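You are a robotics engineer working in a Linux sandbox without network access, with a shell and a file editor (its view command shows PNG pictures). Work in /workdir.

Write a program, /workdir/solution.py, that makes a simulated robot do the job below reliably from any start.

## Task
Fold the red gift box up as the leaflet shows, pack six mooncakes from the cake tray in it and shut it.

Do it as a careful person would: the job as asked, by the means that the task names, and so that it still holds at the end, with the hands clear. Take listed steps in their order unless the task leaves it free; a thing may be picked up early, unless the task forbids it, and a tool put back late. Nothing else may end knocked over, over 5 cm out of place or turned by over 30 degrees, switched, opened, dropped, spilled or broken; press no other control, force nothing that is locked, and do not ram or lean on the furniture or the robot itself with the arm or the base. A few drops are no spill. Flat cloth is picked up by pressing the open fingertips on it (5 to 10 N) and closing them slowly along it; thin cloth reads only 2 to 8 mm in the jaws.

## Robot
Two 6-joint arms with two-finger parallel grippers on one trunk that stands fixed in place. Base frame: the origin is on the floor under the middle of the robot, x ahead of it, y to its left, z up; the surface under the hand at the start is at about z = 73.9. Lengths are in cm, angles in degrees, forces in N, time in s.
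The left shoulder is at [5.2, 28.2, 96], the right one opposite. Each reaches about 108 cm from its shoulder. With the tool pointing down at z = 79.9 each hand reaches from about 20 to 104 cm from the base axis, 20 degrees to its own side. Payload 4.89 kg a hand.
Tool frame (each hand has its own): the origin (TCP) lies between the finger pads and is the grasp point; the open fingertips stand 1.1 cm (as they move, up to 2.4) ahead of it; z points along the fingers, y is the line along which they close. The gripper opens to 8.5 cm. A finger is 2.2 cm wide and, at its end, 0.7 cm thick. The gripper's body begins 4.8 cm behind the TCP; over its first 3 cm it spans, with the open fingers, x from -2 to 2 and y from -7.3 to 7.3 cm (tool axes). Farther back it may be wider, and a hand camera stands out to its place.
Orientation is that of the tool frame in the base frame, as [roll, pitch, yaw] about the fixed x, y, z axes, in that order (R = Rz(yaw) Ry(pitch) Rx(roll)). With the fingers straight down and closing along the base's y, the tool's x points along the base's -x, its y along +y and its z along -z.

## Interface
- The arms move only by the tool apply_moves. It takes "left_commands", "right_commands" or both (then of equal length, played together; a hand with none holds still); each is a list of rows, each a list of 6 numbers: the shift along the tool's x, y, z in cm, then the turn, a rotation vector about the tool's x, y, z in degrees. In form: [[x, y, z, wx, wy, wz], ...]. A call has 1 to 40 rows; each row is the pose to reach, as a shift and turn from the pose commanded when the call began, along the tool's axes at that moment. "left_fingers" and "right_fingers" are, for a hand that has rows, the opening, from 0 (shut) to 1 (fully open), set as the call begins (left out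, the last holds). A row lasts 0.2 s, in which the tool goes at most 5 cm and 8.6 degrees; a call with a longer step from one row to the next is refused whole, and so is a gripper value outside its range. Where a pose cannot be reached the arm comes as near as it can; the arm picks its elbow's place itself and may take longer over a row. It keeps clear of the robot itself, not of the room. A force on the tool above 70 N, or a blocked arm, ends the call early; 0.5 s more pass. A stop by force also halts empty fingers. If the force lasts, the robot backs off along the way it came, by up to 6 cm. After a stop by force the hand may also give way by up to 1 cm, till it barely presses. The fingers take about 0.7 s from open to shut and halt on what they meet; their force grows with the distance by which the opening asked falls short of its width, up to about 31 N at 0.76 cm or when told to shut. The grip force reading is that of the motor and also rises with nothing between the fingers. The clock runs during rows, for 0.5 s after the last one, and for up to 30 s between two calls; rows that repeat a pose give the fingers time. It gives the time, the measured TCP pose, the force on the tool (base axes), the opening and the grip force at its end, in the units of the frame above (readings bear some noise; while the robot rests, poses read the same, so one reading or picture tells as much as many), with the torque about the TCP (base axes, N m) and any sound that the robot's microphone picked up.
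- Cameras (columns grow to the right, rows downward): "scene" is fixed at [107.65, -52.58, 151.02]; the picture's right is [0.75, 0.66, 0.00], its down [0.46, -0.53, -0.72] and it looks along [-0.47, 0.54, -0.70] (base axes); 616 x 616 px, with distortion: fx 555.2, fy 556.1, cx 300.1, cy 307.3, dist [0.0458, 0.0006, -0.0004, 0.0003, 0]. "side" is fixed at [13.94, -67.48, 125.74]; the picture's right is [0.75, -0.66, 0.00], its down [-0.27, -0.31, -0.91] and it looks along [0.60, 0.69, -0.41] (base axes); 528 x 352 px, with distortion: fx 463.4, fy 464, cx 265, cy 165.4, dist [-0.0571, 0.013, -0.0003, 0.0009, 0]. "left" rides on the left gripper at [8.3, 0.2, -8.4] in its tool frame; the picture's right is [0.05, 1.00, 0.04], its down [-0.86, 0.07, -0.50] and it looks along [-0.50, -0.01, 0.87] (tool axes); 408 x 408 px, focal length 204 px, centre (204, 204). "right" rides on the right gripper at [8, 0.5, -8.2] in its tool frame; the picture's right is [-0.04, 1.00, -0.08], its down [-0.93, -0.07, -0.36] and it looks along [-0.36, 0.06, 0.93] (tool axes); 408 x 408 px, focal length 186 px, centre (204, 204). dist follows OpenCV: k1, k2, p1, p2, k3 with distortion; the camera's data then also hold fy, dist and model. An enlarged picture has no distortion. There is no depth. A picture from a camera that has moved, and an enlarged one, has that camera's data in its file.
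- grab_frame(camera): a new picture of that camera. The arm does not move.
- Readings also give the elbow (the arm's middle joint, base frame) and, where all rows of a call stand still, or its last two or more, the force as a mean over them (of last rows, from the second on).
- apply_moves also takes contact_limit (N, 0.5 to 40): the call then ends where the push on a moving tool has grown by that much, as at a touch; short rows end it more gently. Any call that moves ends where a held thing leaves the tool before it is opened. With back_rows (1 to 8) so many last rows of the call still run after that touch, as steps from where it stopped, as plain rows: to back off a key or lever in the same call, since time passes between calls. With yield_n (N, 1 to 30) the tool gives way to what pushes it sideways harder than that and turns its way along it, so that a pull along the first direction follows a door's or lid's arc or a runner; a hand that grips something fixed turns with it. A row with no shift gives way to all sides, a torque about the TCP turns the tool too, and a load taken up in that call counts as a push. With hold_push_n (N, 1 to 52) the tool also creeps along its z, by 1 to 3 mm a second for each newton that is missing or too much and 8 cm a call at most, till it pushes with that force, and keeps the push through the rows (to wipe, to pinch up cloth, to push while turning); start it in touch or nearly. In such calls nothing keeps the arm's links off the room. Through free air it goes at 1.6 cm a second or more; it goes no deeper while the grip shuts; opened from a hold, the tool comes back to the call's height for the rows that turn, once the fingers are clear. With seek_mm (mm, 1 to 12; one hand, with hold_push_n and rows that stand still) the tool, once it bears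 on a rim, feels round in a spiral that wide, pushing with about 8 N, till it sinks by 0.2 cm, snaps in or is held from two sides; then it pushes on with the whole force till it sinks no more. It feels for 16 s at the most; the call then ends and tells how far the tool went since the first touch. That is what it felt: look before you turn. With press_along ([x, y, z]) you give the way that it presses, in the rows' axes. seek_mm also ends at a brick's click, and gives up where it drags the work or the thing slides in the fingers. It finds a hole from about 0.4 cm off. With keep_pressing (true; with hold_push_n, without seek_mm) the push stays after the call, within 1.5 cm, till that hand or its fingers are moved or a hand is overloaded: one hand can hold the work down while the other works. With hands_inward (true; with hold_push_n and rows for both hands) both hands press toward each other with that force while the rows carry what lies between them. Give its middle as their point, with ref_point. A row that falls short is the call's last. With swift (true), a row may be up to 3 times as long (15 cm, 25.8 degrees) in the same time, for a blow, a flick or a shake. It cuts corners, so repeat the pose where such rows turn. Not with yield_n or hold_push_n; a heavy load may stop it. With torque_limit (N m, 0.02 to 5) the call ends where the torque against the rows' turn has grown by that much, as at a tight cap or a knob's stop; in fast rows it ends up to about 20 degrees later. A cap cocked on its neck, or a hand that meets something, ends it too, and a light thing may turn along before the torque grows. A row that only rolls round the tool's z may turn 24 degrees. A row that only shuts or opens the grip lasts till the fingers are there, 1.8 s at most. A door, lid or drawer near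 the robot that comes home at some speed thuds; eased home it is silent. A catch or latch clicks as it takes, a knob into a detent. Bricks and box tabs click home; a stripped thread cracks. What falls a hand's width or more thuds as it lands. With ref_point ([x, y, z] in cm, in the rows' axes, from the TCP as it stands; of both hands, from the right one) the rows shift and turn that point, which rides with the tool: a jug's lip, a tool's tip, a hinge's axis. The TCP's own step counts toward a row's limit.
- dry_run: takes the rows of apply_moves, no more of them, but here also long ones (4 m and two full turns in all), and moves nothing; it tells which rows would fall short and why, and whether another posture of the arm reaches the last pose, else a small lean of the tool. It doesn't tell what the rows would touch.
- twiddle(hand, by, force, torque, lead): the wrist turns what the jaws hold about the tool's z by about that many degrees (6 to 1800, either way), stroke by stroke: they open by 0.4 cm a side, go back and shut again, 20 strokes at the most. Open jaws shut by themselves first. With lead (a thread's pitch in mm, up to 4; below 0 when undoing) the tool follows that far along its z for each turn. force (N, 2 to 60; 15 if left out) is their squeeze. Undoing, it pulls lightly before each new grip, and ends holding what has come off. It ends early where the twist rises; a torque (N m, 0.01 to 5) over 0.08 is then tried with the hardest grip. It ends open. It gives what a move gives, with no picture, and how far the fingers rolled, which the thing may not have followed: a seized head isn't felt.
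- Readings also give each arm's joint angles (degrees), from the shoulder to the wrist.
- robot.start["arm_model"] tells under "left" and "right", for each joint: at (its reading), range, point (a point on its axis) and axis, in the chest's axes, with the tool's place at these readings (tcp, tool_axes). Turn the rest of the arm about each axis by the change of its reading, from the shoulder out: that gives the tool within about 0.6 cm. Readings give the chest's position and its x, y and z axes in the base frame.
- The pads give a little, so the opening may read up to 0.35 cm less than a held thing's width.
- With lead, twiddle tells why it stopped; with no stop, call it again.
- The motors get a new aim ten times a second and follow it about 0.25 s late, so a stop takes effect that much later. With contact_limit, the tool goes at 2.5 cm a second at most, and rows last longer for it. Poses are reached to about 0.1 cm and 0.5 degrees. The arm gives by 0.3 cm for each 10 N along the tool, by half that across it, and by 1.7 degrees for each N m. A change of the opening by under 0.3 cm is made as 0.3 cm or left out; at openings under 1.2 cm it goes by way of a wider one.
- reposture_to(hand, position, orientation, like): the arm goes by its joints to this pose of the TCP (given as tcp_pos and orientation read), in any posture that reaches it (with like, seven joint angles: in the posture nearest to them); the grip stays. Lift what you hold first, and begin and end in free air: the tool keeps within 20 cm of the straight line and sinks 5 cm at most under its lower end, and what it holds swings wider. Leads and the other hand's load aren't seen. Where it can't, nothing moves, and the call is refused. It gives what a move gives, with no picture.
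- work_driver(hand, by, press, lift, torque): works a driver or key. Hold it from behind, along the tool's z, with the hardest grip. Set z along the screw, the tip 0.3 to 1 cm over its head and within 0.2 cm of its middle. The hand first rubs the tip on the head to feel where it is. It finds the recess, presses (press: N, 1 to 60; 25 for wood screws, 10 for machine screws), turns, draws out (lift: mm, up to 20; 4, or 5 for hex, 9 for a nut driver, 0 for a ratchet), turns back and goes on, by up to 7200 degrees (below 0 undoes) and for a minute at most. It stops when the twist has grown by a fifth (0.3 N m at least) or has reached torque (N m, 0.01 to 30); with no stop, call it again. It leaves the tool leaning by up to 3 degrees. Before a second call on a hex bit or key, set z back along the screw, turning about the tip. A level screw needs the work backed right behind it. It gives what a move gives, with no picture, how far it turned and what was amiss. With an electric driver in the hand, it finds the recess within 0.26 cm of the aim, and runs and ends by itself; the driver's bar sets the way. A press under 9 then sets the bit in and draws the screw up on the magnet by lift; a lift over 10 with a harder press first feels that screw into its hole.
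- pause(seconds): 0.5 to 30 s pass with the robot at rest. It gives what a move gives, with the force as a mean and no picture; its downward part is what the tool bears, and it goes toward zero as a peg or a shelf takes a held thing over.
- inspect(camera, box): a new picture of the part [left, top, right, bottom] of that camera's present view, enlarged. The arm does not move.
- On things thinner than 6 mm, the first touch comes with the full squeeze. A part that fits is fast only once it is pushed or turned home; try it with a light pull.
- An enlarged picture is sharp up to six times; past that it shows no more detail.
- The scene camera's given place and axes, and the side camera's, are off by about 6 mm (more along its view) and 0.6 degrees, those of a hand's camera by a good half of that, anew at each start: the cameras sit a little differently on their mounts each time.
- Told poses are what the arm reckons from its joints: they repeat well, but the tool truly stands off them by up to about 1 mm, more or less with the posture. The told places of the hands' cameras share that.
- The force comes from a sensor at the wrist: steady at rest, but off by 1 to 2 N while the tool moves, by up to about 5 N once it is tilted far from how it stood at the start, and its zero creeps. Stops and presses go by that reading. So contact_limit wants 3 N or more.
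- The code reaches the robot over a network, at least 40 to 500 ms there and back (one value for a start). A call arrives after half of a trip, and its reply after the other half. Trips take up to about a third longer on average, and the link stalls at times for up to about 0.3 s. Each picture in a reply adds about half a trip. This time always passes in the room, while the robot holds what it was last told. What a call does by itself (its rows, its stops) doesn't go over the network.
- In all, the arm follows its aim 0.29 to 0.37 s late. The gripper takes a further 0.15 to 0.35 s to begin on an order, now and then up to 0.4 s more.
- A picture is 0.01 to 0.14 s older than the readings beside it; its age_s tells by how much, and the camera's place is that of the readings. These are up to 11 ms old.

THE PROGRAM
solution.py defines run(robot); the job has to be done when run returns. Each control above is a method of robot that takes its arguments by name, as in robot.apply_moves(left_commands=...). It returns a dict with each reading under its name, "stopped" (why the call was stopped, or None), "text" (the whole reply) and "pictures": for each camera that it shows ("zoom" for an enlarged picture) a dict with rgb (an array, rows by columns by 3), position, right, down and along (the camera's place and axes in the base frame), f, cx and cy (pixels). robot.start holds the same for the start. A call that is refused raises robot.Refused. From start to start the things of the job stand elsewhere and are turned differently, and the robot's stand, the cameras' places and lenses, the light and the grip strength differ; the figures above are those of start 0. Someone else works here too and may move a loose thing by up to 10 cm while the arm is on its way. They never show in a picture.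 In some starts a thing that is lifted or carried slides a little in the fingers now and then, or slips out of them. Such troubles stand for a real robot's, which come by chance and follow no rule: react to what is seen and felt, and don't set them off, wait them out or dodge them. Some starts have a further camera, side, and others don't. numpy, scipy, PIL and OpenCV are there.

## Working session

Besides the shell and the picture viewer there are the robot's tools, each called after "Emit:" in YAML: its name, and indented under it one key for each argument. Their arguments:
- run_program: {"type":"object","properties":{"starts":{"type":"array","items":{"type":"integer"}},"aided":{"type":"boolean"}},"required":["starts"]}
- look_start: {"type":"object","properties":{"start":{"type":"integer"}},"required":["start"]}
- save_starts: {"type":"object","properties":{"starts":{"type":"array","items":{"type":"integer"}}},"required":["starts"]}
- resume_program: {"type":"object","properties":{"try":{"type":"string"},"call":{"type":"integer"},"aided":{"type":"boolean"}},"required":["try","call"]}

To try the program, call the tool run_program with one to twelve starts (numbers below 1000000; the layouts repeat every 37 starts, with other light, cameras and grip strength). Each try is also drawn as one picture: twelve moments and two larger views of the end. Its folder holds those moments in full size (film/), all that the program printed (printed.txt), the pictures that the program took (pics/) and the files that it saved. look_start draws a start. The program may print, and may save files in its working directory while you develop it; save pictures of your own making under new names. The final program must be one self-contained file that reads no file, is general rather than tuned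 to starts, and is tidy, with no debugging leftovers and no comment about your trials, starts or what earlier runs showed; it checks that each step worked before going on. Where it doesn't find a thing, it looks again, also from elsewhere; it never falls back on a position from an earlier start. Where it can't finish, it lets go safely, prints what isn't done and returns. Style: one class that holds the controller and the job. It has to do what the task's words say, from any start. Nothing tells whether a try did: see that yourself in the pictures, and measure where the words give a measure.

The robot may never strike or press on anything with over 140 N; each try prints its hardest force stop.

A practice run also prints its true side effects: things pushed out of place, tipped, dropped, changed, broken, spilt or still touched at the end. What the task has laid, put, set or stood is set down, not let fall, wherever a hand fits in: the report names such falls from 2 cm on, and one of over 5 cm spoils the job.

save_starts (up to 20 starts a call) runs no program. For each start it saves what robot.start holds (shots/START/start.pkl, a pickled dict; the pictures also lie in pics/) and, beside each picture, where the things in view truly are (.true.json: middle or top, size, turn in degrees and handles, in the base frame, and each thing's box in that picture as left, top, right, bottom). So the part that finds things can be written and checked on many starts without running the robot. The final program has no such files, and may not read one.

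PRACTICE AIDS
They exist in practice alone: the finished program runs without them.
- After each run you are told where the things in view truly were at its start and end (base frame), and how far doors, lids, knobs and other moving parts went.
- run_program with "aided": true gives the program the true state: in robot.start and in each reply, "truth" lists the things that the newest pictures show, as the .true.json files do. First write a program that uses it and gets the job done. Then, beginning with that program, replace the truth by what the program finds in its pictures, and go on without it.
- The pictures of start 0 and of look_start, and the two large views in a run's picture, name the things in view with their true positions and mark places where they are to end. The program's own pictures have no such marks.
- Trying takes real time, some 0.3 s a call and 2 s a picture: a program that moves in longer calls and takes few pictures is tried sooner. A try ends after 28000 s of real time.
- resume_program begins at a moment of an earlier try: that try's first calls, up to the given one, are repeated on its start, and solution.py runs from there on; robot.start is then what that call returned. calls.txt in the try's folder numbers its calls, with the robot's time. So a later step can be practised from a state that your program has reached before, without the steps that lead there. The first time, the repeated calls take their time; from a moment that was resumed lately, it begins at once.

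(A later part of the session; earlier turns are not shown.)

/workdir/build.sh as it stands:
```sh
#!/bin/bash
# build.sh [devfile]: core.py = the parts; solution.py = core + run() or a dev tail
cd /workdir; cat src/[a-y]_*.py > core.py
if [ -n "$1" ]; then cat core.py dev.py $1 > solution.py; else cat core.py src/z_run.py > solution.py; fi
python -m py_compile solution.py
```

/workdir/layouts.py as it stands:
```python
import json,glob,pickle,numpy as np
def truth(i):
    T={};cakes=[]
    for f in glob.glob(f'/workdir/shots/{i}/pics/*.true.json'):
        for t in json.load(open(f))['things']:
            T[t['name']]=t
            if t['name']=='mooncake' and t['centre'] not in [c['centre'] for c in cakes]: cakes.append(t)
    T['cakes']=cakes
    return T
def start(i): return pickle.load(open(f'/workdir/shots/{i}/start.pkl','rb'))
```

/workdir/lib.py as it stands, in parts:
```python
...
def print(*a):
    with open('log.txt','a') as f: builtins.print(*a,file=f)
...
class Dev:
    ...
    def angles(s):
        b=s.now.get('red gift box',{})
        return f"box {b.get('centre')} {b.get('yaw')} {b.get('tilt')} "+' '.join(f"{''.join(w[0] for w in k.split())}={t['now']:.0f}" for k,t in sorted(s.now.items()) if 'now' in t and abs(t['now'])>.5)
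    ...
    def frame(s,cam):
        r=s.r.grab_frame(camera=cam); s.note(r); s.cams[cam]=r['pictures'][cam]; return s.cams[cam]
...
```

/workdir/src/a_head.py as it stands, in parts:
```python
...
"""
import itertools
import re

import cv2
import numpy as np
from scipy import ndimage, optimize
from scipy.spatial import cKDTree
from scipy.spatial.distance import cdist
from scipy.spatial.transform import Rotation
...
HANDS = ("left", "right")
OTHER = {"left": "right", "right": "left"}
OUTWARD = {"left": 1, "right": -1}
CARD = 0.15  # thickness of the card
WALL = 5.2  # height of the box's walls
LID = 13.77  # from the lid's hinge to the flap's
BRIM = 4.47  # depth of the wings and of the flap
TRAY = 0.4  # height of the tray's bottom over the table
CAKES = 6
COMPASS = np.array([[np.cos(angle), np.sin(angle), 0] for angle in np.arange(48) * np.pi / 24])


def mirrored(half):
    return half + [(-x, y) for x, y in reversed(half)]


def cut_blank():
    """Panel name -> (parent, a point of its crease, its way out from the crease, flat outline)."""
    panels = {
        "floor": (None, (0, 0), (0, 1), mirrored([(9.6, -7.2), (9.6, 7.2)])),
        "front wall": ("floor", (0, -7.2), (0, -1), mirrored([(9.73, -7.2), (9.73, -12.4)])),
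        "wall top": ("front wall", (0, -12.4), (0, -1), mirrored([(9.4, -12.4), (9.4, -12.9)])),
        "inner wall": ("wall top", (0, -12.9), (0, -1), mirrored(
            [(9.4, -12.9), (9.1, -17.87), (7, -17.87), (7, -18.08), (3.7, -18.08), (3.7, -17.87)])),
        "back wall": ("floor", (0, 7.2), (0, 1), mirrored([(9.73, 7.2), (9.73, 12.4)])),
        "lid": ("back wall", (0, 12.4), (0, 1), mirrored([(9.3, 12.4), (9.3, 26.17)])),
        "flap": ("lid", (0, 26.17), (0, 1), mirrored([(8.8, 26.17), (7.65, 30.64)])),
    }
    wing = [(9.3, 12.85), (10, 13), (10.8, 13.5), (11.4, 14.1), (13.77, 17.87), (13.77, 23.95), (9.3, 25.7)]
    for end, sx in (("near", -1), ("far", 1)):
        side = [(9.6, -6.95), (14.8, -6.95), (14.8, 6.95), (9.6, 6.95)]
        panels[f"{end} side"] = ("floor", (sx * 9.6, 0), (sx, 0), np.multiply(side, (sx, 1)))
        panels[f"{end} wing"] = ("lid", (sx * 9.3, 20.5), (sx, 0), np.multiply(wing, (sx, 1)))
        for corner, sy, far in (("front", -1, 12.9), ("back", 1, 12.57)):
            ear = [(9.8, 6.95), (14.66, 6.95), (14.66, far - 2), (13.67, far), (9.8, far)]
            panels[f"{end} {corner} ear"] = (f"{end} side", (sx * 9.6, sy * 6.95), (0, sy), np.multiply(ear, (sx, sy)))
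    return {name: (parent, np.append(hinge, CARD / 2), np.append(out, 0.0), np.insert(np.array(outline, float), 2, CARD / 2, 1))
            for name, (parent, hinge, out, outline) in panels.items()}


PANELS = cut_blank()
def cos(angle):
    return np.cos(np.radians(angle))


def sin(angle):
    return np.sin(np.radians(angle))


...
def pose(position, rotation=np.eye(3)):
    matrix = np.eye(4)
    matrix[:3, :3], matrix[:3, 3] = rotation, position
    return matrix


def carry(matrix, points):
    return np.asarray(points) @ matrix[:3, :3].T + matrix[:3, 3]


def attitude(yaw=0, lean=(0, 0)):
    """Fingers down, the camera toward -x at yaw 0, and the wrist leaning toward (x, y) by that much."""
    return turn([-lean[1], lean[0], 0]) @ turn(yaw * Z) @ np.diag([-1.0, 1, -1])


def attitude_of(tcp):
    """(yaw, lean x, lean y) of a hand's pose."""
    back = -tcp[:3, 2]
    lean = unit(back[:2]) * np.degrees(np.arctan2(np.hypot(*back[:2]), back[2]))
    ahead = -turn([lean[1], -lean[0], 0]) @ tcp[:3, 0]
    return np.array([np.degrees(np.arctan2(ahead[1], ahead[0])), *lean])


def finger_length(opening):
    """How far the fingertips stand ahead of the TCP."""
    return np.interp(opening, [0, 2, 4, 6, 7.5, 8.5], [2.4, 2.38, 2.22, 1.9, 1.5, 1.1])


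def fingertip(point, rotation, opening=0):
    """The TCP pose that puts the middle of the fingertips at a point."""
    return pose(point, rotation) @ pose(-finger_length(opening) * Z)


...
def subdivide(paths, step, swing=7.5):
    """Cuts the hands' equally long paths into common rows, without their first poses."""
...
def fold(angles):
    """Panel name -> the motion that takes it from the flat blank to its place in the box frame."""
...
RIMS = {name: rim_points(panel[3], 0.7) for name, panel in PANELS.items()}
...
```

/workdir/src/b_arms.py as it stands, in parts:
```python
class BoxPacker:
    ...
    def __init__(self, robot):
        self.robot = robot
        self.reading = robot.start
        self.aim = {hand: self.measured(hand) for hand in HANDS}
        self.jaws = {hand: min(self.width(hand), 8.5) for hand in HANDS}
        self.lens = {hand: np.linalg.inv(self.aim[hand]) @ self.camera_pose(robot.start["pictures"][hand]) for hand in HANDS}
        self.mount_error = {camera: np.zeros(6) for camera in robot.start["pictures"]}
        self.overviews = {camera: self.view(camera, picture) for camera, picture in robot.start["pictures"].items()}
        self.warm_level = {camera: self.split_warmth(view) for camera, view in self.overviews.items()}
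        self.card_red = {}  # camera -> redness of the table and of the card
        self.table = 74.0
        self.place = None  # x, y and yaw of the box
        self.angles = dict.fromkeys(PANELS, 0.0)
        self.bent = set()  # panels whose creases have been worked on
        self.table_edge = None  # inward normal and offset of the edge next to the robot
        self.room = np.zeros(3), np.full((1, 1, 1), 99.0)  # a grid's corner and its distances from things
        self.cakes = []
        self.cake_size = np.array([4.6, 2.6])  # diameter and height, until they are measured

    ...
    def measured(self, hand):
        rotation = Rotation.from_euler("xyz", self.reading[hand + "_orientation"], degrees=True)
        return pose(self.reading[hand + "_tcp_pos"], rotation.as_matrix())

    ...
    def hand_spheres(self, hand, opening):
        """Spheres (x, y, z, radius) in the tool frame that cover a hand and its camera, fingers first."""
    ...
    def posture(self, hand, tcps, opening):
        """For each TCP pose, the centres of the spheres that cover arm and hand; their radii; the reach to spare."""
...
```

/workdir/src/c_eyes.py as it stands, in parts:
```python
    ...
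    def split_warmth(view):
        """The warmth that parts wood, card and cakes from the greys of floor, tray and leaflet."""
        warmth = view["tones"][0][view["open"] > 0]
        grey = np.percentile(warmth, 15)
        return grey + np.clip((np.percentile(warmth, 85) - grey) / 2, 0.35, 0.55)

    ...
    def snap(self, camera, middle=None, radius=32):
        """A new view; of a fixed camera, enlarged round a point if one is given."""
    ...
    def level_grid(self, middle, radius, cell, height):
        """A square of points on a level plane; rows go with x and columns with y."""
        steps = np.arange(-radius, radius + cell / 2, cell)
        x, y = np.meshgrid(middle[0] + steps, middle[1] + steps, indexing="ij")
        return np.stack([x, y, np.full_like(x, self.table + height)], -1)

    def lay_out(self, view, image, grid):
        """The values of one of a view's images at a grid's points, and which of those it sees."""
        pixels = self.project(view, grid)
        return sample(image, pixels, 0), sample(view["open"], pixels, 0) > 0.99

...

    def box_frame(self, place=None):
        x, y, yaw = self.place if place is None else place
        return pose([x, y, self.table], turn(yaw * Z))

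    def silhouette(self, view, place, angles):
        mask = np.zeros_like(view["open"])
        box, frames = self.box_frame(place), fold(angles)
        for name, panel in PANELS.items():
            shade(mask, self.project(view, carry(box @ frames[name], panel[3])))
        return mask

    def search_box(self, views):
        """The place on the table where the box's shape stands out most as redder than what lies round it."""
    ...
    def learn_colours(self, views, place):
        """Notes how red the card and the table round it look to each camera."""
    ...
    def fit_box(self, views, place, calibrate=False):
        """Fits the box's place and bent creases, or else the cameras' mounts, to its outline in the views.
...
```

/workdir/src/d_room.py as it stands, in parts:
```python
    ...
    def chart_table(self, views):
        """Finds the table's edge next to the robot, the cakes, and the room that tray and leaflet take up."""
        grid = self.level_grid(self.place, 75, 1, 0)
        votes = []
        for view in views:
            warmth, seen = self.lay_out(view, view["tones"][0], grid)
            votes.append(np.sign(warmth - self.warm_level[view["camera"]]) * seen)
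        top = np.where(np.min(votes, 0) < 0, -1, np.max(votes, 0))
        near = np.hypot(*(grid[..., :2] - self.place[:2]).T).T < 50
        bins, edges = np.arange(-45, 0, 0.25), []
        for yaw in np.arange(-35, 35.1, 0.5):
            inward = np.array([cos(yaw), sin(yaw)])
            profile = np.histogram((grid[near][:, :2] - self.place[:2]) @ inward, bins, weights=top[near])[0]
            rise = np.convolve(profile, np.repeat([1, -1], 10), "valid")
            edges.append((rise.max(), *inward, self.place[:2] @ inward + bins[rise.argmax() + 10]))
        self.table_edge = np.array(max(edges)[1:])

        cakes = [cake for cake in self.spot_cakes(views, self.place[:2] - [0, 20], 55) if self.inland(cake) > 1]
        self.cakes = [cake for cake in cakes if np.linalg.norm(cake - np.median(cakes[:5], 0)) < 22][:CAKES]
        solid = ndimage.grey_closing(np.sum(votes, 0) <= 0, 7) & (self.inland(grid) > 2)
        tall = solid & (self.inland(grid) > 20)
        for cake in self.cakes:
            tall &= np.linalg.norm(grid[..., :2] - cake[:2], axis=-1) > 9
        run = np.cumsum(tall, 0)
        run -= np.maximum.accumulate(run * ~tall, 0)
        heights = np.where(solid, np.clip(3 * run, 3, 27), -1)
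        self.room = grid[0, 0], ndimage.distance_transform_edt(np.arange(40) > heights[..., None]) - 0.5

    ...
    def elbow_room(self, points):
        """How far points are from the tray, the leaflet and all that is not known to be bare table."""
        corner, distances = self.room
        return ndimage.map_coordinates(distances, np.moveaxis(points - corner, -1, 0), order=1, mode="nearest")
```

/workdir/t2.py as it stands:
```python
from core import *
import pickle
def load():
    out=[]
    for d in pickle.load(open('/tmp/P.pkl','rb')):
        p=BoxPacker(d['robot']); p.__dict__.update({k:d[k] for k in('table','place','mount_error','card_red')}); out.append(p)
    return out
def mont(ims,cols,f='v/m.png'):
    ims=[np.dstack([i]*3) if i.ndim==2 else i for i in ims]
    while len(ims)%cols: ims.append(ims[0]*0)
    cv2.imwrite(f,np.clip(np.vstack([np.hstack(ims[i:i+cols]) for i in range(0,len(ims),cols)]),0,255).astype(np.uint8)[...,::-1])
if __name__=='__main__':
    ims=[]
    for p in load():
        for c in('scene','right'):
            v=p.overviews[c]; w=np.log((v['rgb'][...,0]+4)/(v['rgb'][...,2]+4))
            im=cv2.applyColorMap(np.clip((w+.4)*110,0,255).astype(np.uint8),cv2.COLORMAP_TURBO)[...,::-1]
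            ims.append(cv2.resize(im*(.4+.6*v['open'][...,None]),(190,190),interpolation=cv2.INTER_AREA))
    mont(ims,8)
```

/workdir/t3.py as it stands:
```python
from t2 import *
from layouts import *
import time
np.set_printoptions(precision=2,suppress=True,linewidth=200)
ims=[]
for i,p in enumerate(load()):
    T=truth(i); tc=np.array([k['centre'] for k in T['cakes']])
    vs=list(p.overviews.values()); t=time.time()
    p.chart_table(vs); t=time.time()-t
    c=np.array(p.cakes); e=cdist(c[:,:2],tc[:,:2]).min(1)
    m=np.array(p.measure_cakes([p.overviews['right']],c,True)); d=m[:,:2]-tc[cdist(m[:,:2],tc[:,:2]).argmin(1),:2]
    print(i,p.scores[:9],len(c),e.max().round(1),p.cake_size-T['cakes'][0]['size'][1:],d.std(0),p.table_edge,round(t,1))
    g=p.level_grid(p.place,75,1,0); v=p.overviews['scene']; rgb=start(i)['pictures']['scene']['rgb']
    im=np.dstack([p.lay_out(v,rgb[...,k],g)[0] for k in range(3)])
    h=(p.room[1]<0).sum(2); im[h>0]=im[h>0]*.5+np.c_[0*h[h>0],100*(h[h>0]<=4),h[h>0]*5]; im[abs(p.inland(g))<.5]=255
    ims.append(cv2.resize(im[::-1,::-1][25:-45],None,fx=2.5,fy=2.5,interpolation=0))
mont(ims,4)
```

```bash
cd /workdir && sed -i 's/np.arange(-45, 0, 0.25), \[\]/np.arange(-50, 10, 0.25), []/; s/np.repeat(\[1, -1\], 10)/np.repeat([1, -1], 40)/; s/rise.argmax() + 10\]/rise.argmax() + 40]/' src/d_room.py && ./build.sh && python t3.py | sed -E 's/.*(\[[^[]*\]) [0-9.]+$/\1/' | tr '\n' ' '
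```

```text
[ 1.    0.   49.81] [ 1.   -0.02 49.45] [ 1.    0.04 64.58] [ 1.    0.05 64.28] [ 0.96 -0.28 53.32] [ 0.99  0.11 67.65] [ 0.99 -0.1  62.01] [ 0.98 -0.21 53.07] [ 0.98  0.17 55.82] [ 0.97 -0.24 57.9 ] [ 0.99  0.11 54.52] [ 1.    0.05 59.28] [ 0.99 -0.12 59.9 ] [ 1.   -0.1  55.62] [ 0.99  0.14 54.74] [ 1.    0.03 55.04] [ 1.    0.01 58.59] [ 1.   -0.02 60.25] Traceback (most recent call last):
  File "/workdir/t3.py", line 10, in <module>
    c=np.array(p.cakes); e=cdist(c[:,:2],tc[:,:2]).min(1)
                                 ~^^^^^^
IndexError: too many indices for array: array is 1-dimensional, but 2 were indexed
```

View /workdir/v/m.png

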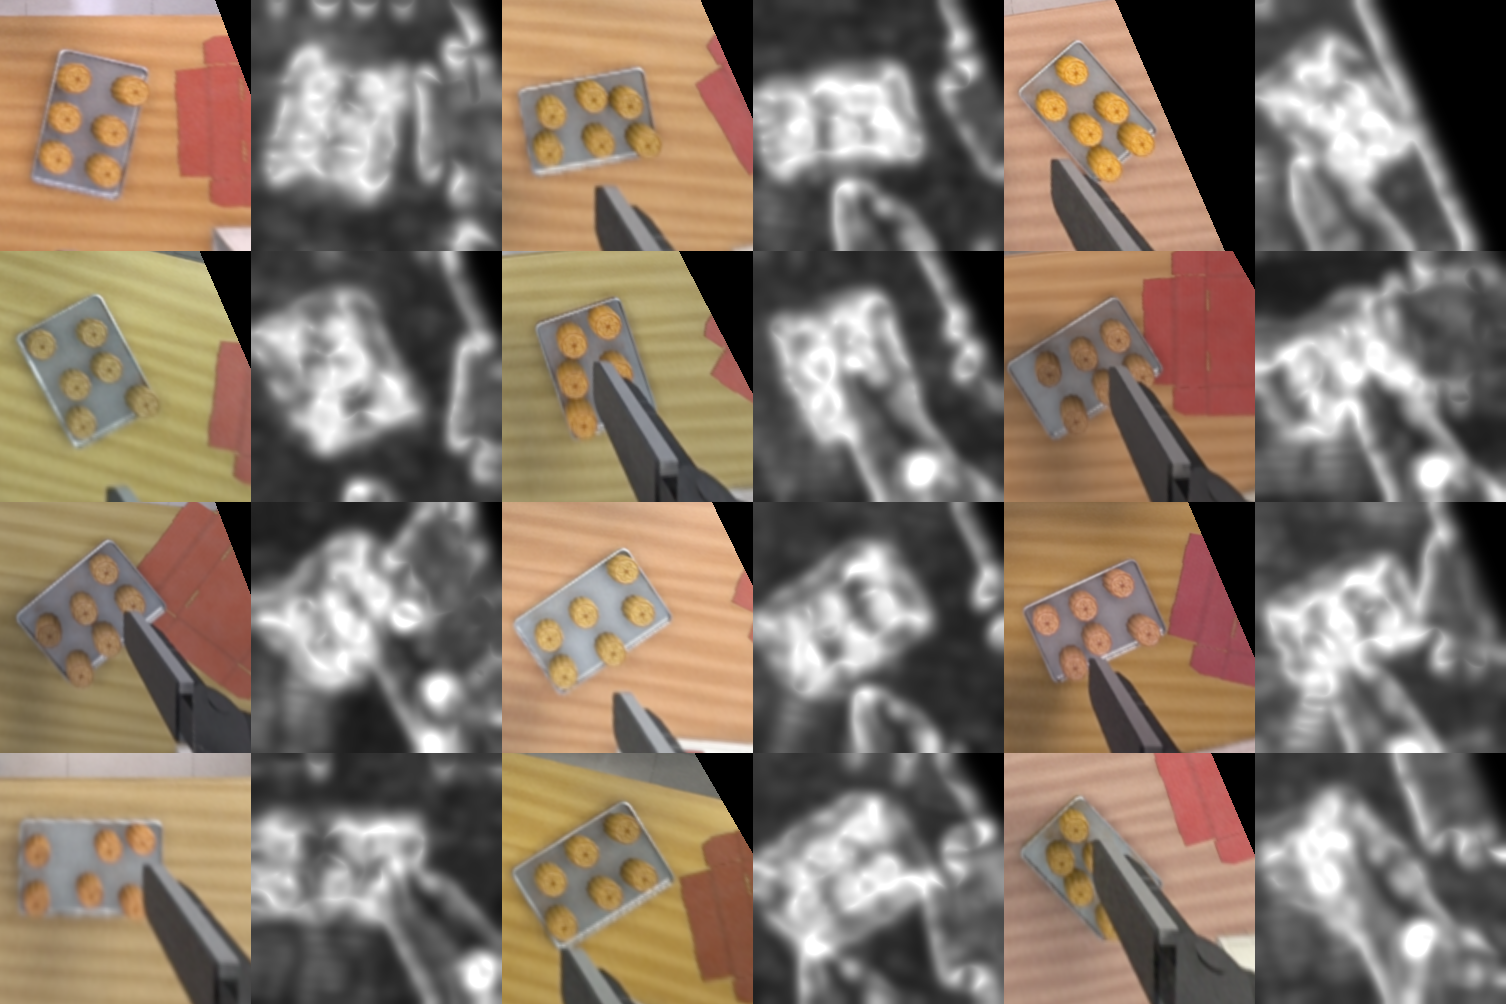

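```bash
cd /workdir && rm v/m.png; python - <<'E'
from t2 import *
P=load(); ims=[]
for i in (18,2):
    p=P[i]; g=p.level_grid(p.place,75,1,0)
    for c,v in p.overviews.items():
        w,s=p.lay_out(v,v['tones'][0],g); ims.append((128+127*np.sign(w-p.warm_level[c])*s)[::-1,::-1])
    print(list(p.overviews),[v['pose'][:3,3].round() for v in p.overviews.values()])
mont(ims,4)
E
```

```text
['scene', 'right', 'left', 'side'] [array([ 79.,  49., 167.]), array([ 43., -58., 115.]), array([ 48.,   0., 108.]), array([  71., -111.,  113.])]
['scene', 'right', 'left', 'side'] [array([ 92., -54., 151.]), array([ 63., -31., 110.]), array([ 51.,  22., 107.]), array([-15.,  94., 127.])]
```

View /workdir/v/m.png

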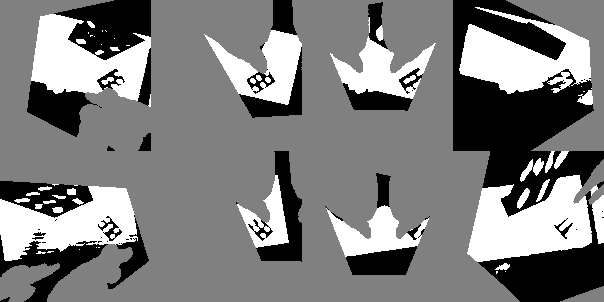

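```bash
cd /workdir && python - <<'E'
s=open('src/d_room.py').read()
s=s.replace('''        top = np.where(np.min(votes, 0) < 0, -1, np.max(votes, 0))
''','''        close = [vote for vote, view in zip(votes, views) if view["camera"] in HANDS]
        top = np.where(np.min(close, 0) < 0, -1, np.max(close, 0))
''')
open('src/d_room.py','w').write(s)
s=open('src/c_eyes.py').read()
s=s.replace('(np.percentile(warmth, 85) - grey) / 2, 0.35, 0.55)','0.35 * (np.percentile(warmth, 85) - grey), 0.27, 0.5)')
s+='''
    def likely_angle(self, views, crease):
        """The angle of one crease at which the box's silhouette best covers what is red."""
        choices = np.append(self.angles[crease], np.arange(0, 121, 8))
        cover = np.append(4.0, np.zeros(len(choices) - 1))
        for view in views:
            table, card = self.card_red[view["camera"]]
            pixel = np.linalg.norm(view["pose"][:3, 3] - self.box_frame()[:3, 3]) / view["focal"][0]
            vote = np.clip(4 * (view["red"] - table) / (card - table) - 2, -1, 1) * view["open"] * pixel ** 2
            cover += [np.sum(vote * self.silhouette(view, self.place, self.angles | {crease: angle})) for angle in choices]
        return choices[cover.argmax()]

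    def recognise(self, views, place, creases=()):
        """Takes over the box's place and angles if they agree with the views; `creases` may be at any angle."""
        known = self.place, self.angles
        self.place, self.angles, _, counts = self.fit_box(views, place)
        for crease in creases:
            angle = self.likely_angle(views, crease)
            if abs(angle - self.angles[crease]) > 8:
                self.angles[crease] = angle
                self.place, self.angles, _, counts = self.fit_box(views, self.place)
        agreeing, in_sight = counts.sum(0)
        if agreeing < max(60, 0.62 * in_sight):
            self.place, self.angles = known
            return False
        return True

    def look(self, creases=()):
        """Finds the box anew: where it was, else round about, else with the hands out of the way."""
        for _ in range(2):
            views = [self.snap(camera, carry(self.box_frame(), 5 * Y)) for camera in (*HANDS, "scene")]
            if self.recognise(views, self.place, creases) or self.recognise(views, self.search_box(views), creases):
                return
            self.travel({hand: self.lookout(hand) for hand in HANDS})
            creases = [name for name in PANELS if name in self.bent]
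        raise RuntimeError("the box is not to be made out")
'''
open('src/c_eyes.py','w').write(s)

s=open('src/a_head.py').read()
s=s.replace('import itertools\nimport re\n','import itertools\nimport re\nfrom collections import namedtuple\n').replace('from scipy.spatial import cKDTree\n','')
s=s.replace('''CAKES = 6
''','''HOVER = 11  # height of a TCP that is clear of the box's walls
SLOTS = [np.array([x, y, CARD]) for y in (3, -2.7) for x in (5.7, 0, -5.7)]
CAKES = len(SLOTS)
''')
s=s.replace('''

def mirrored(''','''
# The leaflet's pictures in turn: the creases of each, with the angles that they spring back to.
STAGES = [{"near side": 82, "far side": 82},
          {"near front ear": 76, "far front ear": 76, "near back ear": 92, "far back ear": 92},
          {"front wall": 35}, {"inner wall": 90}, {"near wing": 91, "far wing": 91, "flap": 86},
          {"back wall": 30}, {"lid": 90}]

# Orders in which the left and the right hand pass their start (0), their rest (1) and their goal (2).
ROUTES = ["02 02", "022 002", "002 022", "0112 0022", "0022 0112", "012 012", "0122 0112", "0112 0122"]

# A hand's share in a step: its opening, and poses in the box frame that it takes, from the first on.
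Part = namedtuple("Part", "hand opening poses")


def mirrored(''')
s=s.rstrip('\n')+'''


def pressing(spot, yaw, lean):
    """The shut hand just touching the card at a spot."""
    rotation = attitude(yaw, lean)
    return fingertip([*spot, CARD + np.abs(rotation[2, :2]) @ [0.85, 0.3]], rotation)


def on_side(sx, y, lean, height=2.6):
    """The hand astride a side wall, leaning along it, with the camera toward the wall's nearer end."""
    return fingertip([sx * 9.6, y, height], attitude(-90 * np.sign(y), (0, lean)))


def on_front(lean, height=2.4):
    """The hand astride the front wall, leaning along it."""
    return fingertip([0, -6.95, height], attitude(0, (lean, 0)))


def hooking(name, out, up):
    """The upright hand with its narrow face so far out from a crease that lies on the table."""
    _, hinge, way, _ = PANELS[name]
    return fingertip(hinge * [1, 1, 0] + way * (out + 1.1) + Z * up, attitude(-90 * way[1]))


def overbending(name, depth, angle):
    """The hand on the back of a panel, pressing it over to an angle."""
    radius = depth - np.interp(angle, [90, 130], [1.4, 0.7])
    return hooking(name, radius * cos(angle) + 0.08 * sin(angle), radius * sin(angle) + 0.08 * (1 - cos(angle)))


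def at_ear(name, inward, outward, lean):
    """The hand near an ear's crease, so far in from the side wall and out along it."""
    _, hinge, way, _ = PANELS[name]
    point = [hinge[0] - np.sign(hinge[0]) * inward, hinge[1] + way[1] * outward, 1.6]
    return fingertip(point, attitude(-90 * way[1], (0, lean)))


def rolling(inward, up, lean):
    """The hand so far in from the front wall's crease, with its jaws across the wall."""
    return fingertip([0, inward - 7.2, up + abs(sin(lean))], attitude(0, (lean, 0)))


def on_flap(angle):
    """The hand that pinches the flap while the back wall and the lid stand at an angle."""
    tilt = min(0.9 * angle - 25, 8)
    point = [0, 7.2 + (WALL + LID) * cos(angle) - 2 * sin(tilt), (WALL + LID) * sin(angle) + 2 * cos(tilt)]
    return fingertip(point, attitude(0, (0, -tilt)))


def poking(hand, y, z, beyond=0):
    """The shut hand leaning to its own side, with the leading edge of its tips at a point or beyond it."""
    side = OUTWARD[hand]
    return fingertip([0, y, z], attitude(-90 * side, (0, 35 * side))) @ pose([1.1, 0, beyond])


def under_lid(angle, radius=WALL + LID + 0.08):
    """The left hand under the lid's end while the back wall and the lid stand at an angle."""
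    return poking("left", 7.2 + radius * cos(angle), radius * sin(angle), np.interp(angle, [0, 30, 60], [0, 0.2, 1.5]))


def on_lid(angle, radius=None):
    """The left hand on the lid while that leans by an angle from the upright back wall."""
    radius = radius or np.interp(angle, [0, 45, 70, 90], [4.5, 6.5, 9, 10])
    short = 2.2 * np.tan(np.radians(max(0, angle - 55)))
    return poking("left", 7.2 - radius * sin(angle), WALL + CARD + radius * cos(angle), -short)


def tucking(lid, flap, radius=3):
    """The right hand on the flap while the lid leans by an angle and the flap stands out from plumb by another."""
    return poking("right", 7.12 - LID * sin(lid) - radius * sin(flap), WALL + LID * cos(lid) - radius * cos(flap))


'''
open('src/a_head.py','w').write(s)
s=open('src/b_arms.py').read()
s=s.replace('''        self.cakes = []
''','''        self.ways = {}  # step -> the ways to do it
        self.cakes = []  # x, y and height of the foot of those that are still to be packed
        self.packed = 0
        self.bite = 0.3  # by how much the jaws shut beyond a cake's diameter
''')
s+='''
    def box_points(self, angles):
        """Points in the box frame on the rims of the panels."""
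        frames = fold(angles)
        return np.vstack([carry(frames[name], rim) for name, (rim, _) in RIMS.items()])

    def clearance(self, parts, frames=np.eye(4), obstacles=None):
        """For each frame and pose, the least room to the arms' reach, to things about and to each other."""
        shape = np.broadcast_shapes(*((*np.shape(frames)[:-2], len(part.poses)) for part in parts))
        bodies, room = [], np.inf
        for hand, opening, poses in parts:
            centres, radii, spare = self.posture(hand, frames[..., None, :, :] @ np.array(poses), opening)
            spare = np.minimum(spare, np.min(self.elbow_room(centres) - radii, 1))
            if obstacles is not None:
                spare = np.minimum(spare, [np.min(cdist(body, obstacles).min(1) - radii) for body in centres])
            room = np.minimum(room, spare.reshape(*shape[:-1], -1))
            bodies.append((np.broadcast_to(centres.reshape(*shape[:-1], -1, len(radii), 3), (*shape, len(radii), 3)), radii))
        for (one, one_radii), (other, other_radii) in itertools.combinations(bodies, 2):
            for index in zip(*np.nonzero(np.broadcast_to(room.min(-1, keepdims=True) > -3, shape))):
                room[index] = min(room[index], np.min(cdist(one[index], other[index]) - one_radii[:, None] - other_radii))
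        return room

    def lifted(self, tcp, height=HOVER):
        return pose(Z * max(0, self.table + height - tcp[2, 3])) @ tcp

    def lookout(self, hand, offset=(-9, 16), yaw=0, height=26):
        """An upright pose within reach, as near as can be to a point beside the box on the hand's own side."""
        shoulder = np.array([6, 42 * OUTWARD[hand]])
        way = self.place[:2] + np.multiply(offset, (1, OUTWARD[hand])) - shoulder
        return pose([*(shoulder + way * min(1, 85 / np.linalg.norm(way))), self.table + height], attitude(yaw))

    def travel(self, goals, jaws=None):
        """Takes the hands to their goals through free air; a hand without a goal goes to its rest."""
        rests = {hand: self.lookout(hand, (-20, 30), height=18) for hand in HANDS}
        goals, jaws = rests | goals, jaws or {}
        box = carry(self.box_frame(), self.box_points(self.angles))
        best, least = None, -0.6
        for height, route in itertools.product((HOVER, 19, 27), ROUTES):
            paths = {}
            for hand, order in zip(HANDS, route.split()):
                stops = self.aim[hand], rests[hand], goals[hand]
                paths[hand] = [stops[0], *(self.lifted(stops[int(k)], height) for k in order), stops[2]]
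            rows = subdivide(paths, 2)
            room = self.clearance([Part(hand, jaws.get(hand, self.jaws[hand]), rows[hand]) for hand in HANDS], obstacles=box)
            spare = room.min() - min(1, room[0], room[-1])
            if spare > least:
                best, least = paths, spare
            if spare > -0.2:
                break
        if best is None:
            raise RuntimeError("the hands have no free way")
        self.move({hand: path[1:] for hand, path in best.items()}, jaws)

    def withdraw(self):
        """Lifts both hands straight up, clear of the walls."""
        self.move({hand: [self.lifted(self.aim[hand])] for hand in HANDS})

    def work(self, paths=None, jaws=None, **options):
        """A move with poses in the box frame."""
        return self.move({hand: list(self.box_frame() @ np.array(path)) for hand, path in (paths or {}).items()}, jaws, **options)
'''
open('src/b_arms.py','w').write(s)
E
cat > src/e_plan.py <<'E'

    def survey(self):
        """Finds the box, the table's height, the errors of the cameras' mounts and what stands about."""
        for _ in range(3):
            views = list(self.overviews.values())
            self.place = self.search_box(views)
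            self.learn_colours(views, self.place)
            self.place = self.fit_box(views, self.place, calibrate=True)[0]
            self.feel_table()
            views = []
            for yaw, height in ((0, 13), (55, 26), (-55, 26)):
                self.travel({hand: self.lookout(hand, yaw=yaw, height=height) for hand in HANDS})
                views += [self.snap(hand) for hand in HANDS]
            views.append(self.snap("scene"))
            self.overviews = {view["camera"]: view for view in views}
            self.learn_colours(views, self.place)
            place, _, errors, counts = self.fit_box(views, self.place, calibrate=True)
            if len(counts) == len(views) and np.all(counts[:, 0] >= 0.65 * counts[:, 1]):
                self.place, self.mount_error = place, errors
                return self.chart_table(views)
        raise RuntimeError("the flat box is not to be found")

    def feel_table(self):
        """Takes the table's height from a touch on the box's floor."""
        above = self.box_frame() @ fingertip(2.5 * Z, attitude(-self.place[2]))
        hand = max(HANDS, key=lambda hand: self.posture(hand, above, 0)[2][0])
        self.travel({hand: above, OTHER[hand]: self.lookout(OTHER[hand], (-12, 30))}, dict.fromkeys(HANDS, 0))
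        if self.move({hand: [pose(-5 * Z) @ above]}, step=0.25, touch=4):
            raise RuntimeError("there is no table under the box")
        self.move({hand: [pose(-0.3 * Z) @ self.aim[hand]]}, dwell=2)
        self.table = carry(self.measured(hand), finger_length(0) * Z)[2] - CARD
        self.withdraw()

    # ---------------------------------------------------------------- choosing how and where to work

    def holds(self, worker, spots, standing):
        """Ways for the other hand to press the card down, clear of the worker and of the standing panels."""
        hand = OTHER[worker.hand]
        own, others = self.hand_spheres(hand, 0), self.hand_spheres(worker.hand, worker.opening)
        walls = self.box_points(standing)
        walls = np.insert(walls[walls[:, 2] > 1], 3, 0, 1)
        things = np.vstack([walls, *(np.c_[carry(tcp, others[:, :3]), others[:, 3]] for tcp in worker.poses)])
        for (back, aside), spot in itertools.product(((0, 15), (0, 35), (20, 30), (10, 48), (34, 34), (42, 15)), spots):
            for yaw in (0, 45, -45, 90, -90, 135):
                tcp = pressing(spot, -OUTWARD[hand] * yaw, (-back, OUTWARD[hand] * aside))
                centres = carry(tcp, own[:, :3])
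                if min(np.min(cdist(centres, things[:, :3]) - things[:, 3] - own[:, 3:]),
                       np.min((centres[:, 2] - own[:, 3])[own[:, 3] > 1]) - 0.7) > 0.8:
                    yield worker, Part(hand, 0, [tcp])
                    break

    def list_ways(self, name):
        """The ways to do a step, the most favoured first, each as the working and the helping hand's part."""
        _, hinge, way, _ = PANELS[name]
        stage = next(index for index, stage in enumerate(STAGES) if name in stage)
        standing = dict.fromkeys(PANELS, 0) | {crease: angle for past in STAGES[:stage + 1] for crease, angle in past.items()}
        standing |= dict.fromkeys(("front wall", "wall top"), standing["inner wall"])
        if name == "lid":
            return [(Part("left", 0, [under_lid(15, 23), under_lid(60), on_lid(0), on_lid(50), on_lid(62), on_lid(77)]),
                     Part("right", 0, [poking("right", -9, 3.8)] * 4 + [tucking(62, 90), tucking(77, 0)]))]
        if name == "back wall":
            worker = Part("left", 3, [on_flap(0) @ pose(-4 * Z), on_flap(30), on_flap(60), on_flap(95)])
            return [(worker, Part("right", 3, [on_front(lean)])) for lean in (0, -20)]
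        if name == "inner wall":
            return [(Part("right", 3.6, [rolling(*point, lean) for point in ((-12.6, 5.5), (-2.5, 9.3), (1.5, 0.6))]),
                     Part("left", 3, [on_side(1, 3, 20)])) for lean in (0, -15)]
        if name.endswith("ear"):
            hand, opening = ("left", 4.5) if way[1] > 0 else ("right", 0)
            points = (-3.5 - opening / 2, 3.2), (2.8 - opening / 2, -2)
            return [(Part(hand, opening, [at_ear(name, *point, way[1] * lean) for point in points]),
                     Part(OTHER[hand], 3, [on_side(np.sign(hinge[0]), -3 * way[1], -way[1] * away)]))
                    for lean, away in ((0, 20), (0, 35) if way[1] > 0 else (30, 20))]
        if name == "front wall":
            poses, spots = [hooking(name, 11.3, 0), hooking(name, 0, 9)], [(0, 2), (0, 5), (0, 12)]
        else:
            depth = WALL if name.endswith("side") else BRIM
            poses = [hooking(name, depth + 0.6, 0), overbending(name, depth, 90), overbending(name, depth, 170)]
            spots = [(hinge - way * back)[:2] for back in ((9.2, 11.5) if name == "flap" else (13.3, 15.6))]
        hands = HANDS[::-1] if name == "front wall" else HANDS
        return [hold for hand in hands for hold in self.holds(Part(hand, 0, poses), spots, standing)]

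    def rate(self, ways, places):
        """For each place of the box, the index of the best of the ways and the room that it leaves, up to 2 cm."""
        frames = np.array([self.box_frame(place) for place in places])
        choice, best = np.zeros(len(places), int), np.full(len(places), -9.0)
        for index, parts in enumerate(ways):
            open_ = np.flatnonzero(best < 0.7)
            if len(open_) == 0:
                break
            room = np.minimum(2, self.clearance(parts, frames[open_]).min(1))
            for part in parts:
                tip = carry(part.poses[0], finger_length(0) * Z)
                inland = self.inland(frames[open_] @ np.append(tip, 1))
                if tip[2] < 1:  # a pressing tip needs the table under it; a hooking one must not meet the table's edge
                    room = np.minimum(room, inland - 1.5 if tip[2] > 0.1 else np.abs(inland + 1.7) - 1.7)
            better = room > best[open_] + 0.1
            choice[open_[better]], best[open_[better]] = index, room[better]
        return choice, best

    def rate_step(self, name, places):
        if name not in self.ways:
            self.ways[name] = self.list_ways(name)
        choice, room = self.rate(self.ways[name], places)
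        for slot in SLOTS[self.packed:][:3] if name == "lid" else ():
            ways = [[Part("right", 5, [self.on_cake(slot, 45, lean)])] for lean in (0, 12)]
            room = np.minimum(room, self.rate(ways, places)[1])
        return choice, room

    def handles(self):
        """The ways for one hand to take the box along: by a wall if one stands, else by pressing on the floor."""
        sides = [sx for end, sx in (("near", -1), ("far", 1)) if self.angles[end + " side"] > 70]
        if sides:
            return [[Part(hand, 2.4, [on_side(sx, 0.1 * OUTWARD[hand], lean * OUTWARD[hand], 3.2)])]
                    for lean in (0, 25) for sx in sides for hand in HANDS]
        return [[Part(hand, 0, [pressing((0, 2), 0, (lean, 0))])] for lean in (0, -20) for hand in HANDS]

    def better_place(self, stages):
        """A place within one slide from which most of the coming steps can be done, and the way to slide there."""
        handles = self.handles()
        turns = np.arange(-90, 61, 10) if handles[0][0].opening else [0]
        places = self.place + np.array(list(itertools.product(np.arange(-21, 22, 1.5), np.arange(-30, 31, 3), turns)))
        places = places[(self.inland(places) > 8) & (np.abs(places[:, 2]) < 65)]
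        rim = self.box_points(self.angles)[::3]
        leeway = np.minimum(self.elbow_room(carry(self.box_frame(), rim)) - 0.4, 1)
        for share in (1, 0.5, 0.25, 0.75):
            frames = np.array([self.box_frame(self.place + share * (place - self.place)) for place in places])
            points = np.vstack([PANELS["floor"][3], rim]) @ frames[:, :3, :3].transpose(0, 2, 1) + frames[:, None, :3, 3]
            clear = np.all(self.elbow_room(points[:, 4:]) > (1 if share == 1 else leeway), 1)
            places = places[clear & np.all(self.inland(points[:, :4]) > (0.5 if share == 1 else -3), 1)]
        usable = [way for way in handles if self.rate([way], [self.place])[1][0] > 0]
        choice, room = self.rate(usable, places)
        merit = np.where(room > 0, -np.linalg.norm((places - self.place) * [1, 1, 0.3], axis=1) / 25, -np.inf)
        alive = np.flatnonzero(room > 0)
        for stage in stages:
            if len(alive):
                rooms = np.array([self.rate_step(name, places[alive])[1] for name in stage])
                merit[alive] += np.sum((rooms > 0.3) * (5 + np.minimum(rooms, 0.8)), 0)
                alive = alive[rooms.min(0) > 0.3]
        if not np.any(merit > 0):
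            return None
        return places[merit.argmax()], usable[choice[merit.argmax()]]

    def choose(self, stages):
        """The next step and the way to do it; the box is slid first if none can be done where it lies."""
        for slides in itertools.count():
            ratings = {name: self.rate_step(name, [self.place]) for name in stages[0]}
            name = max(ratings, key=lambda name: min(ratings[name][1][0], 0))
            (index,), (room,) = ratings[name]
            safe = np.min(self.inland(carry(self.box_frame(), PANELS["floor"][3]))) > -1.5
            move = self.better_place(stages) if (room < 0 or not safe) and slides < 6 else None
            if move:
                self.slide(*move)
            elif room > -1:
                return name, self.ways[name][index]
            else:
                raise RuntimeError("there is no room to work on the " + name)
E
./build.sh; cat > t4.py <<'E'
from t2 import *
import time,sys
np.set_printoptions(precision=0,suppress=True,linewidth=200)
for i,p in enumerate(load()):
    if len(sys.argv)>1 and str(i) not in sys.argv[1:]: continue
    p.chart_table([v for c,v in p.overviews.items() if c!='side']); t=time.time()
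    out=[str(i),str(p.place)]
    def slide(place,way): p.place=place; out.append(f'>{place}{way[0].hand[0]}')
    p.slide=slide
    stages=[dict(s) for s in STAGES]
    try:
        while stages:
            name,way=p.choose(stages); p.angles[name]=stages[0].pop(name)
            if name=='inner wall': p.angles|={'front wall':90,'wall top':90}
            out.append(''.join(w[0] for w in name.split())+':'+way[0].hand[0]+str([w is way for w in p.ways[name]].index(True)))
            stages=[s for s in stages if s]
    except RuntimeError as e: out.append(str(e))
    print(*out,round(time.time()-t))
for k,w in p.ways.items():
    if w[0][1].opening==0 and k!='lid': print(k,*[f"{j}{x[1].hand[0]}{attitude_of(x[1].poses[0])}".replace(' ','').replace('.',',') for j,x in enumerate(w)])
E
python t4.py
```

```text
Traceback (most recent call last):
  File "/workdir/t4.py", line 13, in <module>
    name,way=p.choose(stages); p.angles[name]=stages[0].pop(name)
             ~~~~~~~~^^^^^^^^
  File "/workdir/core.py", line 901, in choose
    move = self.better_place(stages) if (room < 0 or not safe) and slides < 6 else None
           ~~~~~~~~~~~~~~~~~^^^^^^^^
  File "/workdir/core.py", line 878, in better_place
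    points = np.vstack([PANELS["floor"][3], rim]) @ frames[:, :3, :3].transpose(0, 2, 1) + frames[:, None, :3, 3]
                                                    ~~~~~~^^^^^^^^^^^
IndexError: too many indices for array: array is 1-dimensional, but 3 were indexed
```

```bash
cd /workdir && python - <<'E'
s=open('src/c_eyes.py').read()
a=s.index('    def box_frame'); b=s.index('    def silhouette')
s=s[:a]+'''    def box_frame(self, places=None):
        """The box frame in the base frame: where the box lies, or for one or many other places."""
        x, y, yaw = np.transpose(self.place if places is None else places)
        frames = np.tile(pose(self.table * Z), (*np.shape(yaw), 1, 1))
        frames[..., 0, [0, 1, 3]] = np.transpose([cos(yaw), -sin(yaw), x])
        frames[..., 1, [0, 1, 3]] = np.transpose([sin(yaw), cos(yaw), y])
        return frames

'''+s[b:]
open('src/c_eyes.py','w').write(s)
s=open('src/e_plan.py').read()
s=s.replace('np.array([self.box_frame(place) for place in places])','self.box_frame(places)').replace('np.array([self.box_frame(self.place + share * (place - self.place)) for place in places])','self.box_frame(self.place + share * (places - self.place))')
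open('src/e_plan.py','w').write(s)
E
./build.sh; wc -l src/*; sed -i "s/vs=list(p.overviews.values())/vs=[v for c,v in p.overviews.items() if c!='side']/" t3.py; python t3.py >/dev/null && echo ok; python t4.py
```

```text
  248 src/a_head.py
  175 src/b_arms.py
  232 src/c_eyes.py
  100 src/d_room.py
  156 src/e_plan.py
    0 src/z_run.py
  911 total
ok
0 [68. 15.  3.] there is no room to work on the near side 0Traceback (most recent call last):
  File "/workdir/t4.py", line 13, in <module>
    name,way=p.choose(stages); p.angles[name]=stages[0].pop(name)
             ~~~~~~~~^^^^^^^^
  File "/workdir/core.py", line 905, in choose
    move = self.better_place(stages) if (room < 0 or not safe) and slides < 6 else None
           ~~~~~~~~~~~~~~~~~^^^^^^^^
  File "/workdir/core.py", line 891, in better_place
    rooms = np.array([self.rate_step(name, places[alive])[1] for name in stage])
                      ~~~~~~~~~~~~~~^^^^^^^^^^^^^^^^^^^^^
  File "/workdir/core.py", line 860, in rate_step
    ways = [[Part("right", 5, [self.on_cake(slot, 45, lean)])] for lean in (0, 12)]
                               ^^^^^^^^^^^^
AttributeError: 'BoxPacker' object has no attribute 'on_cake'
```

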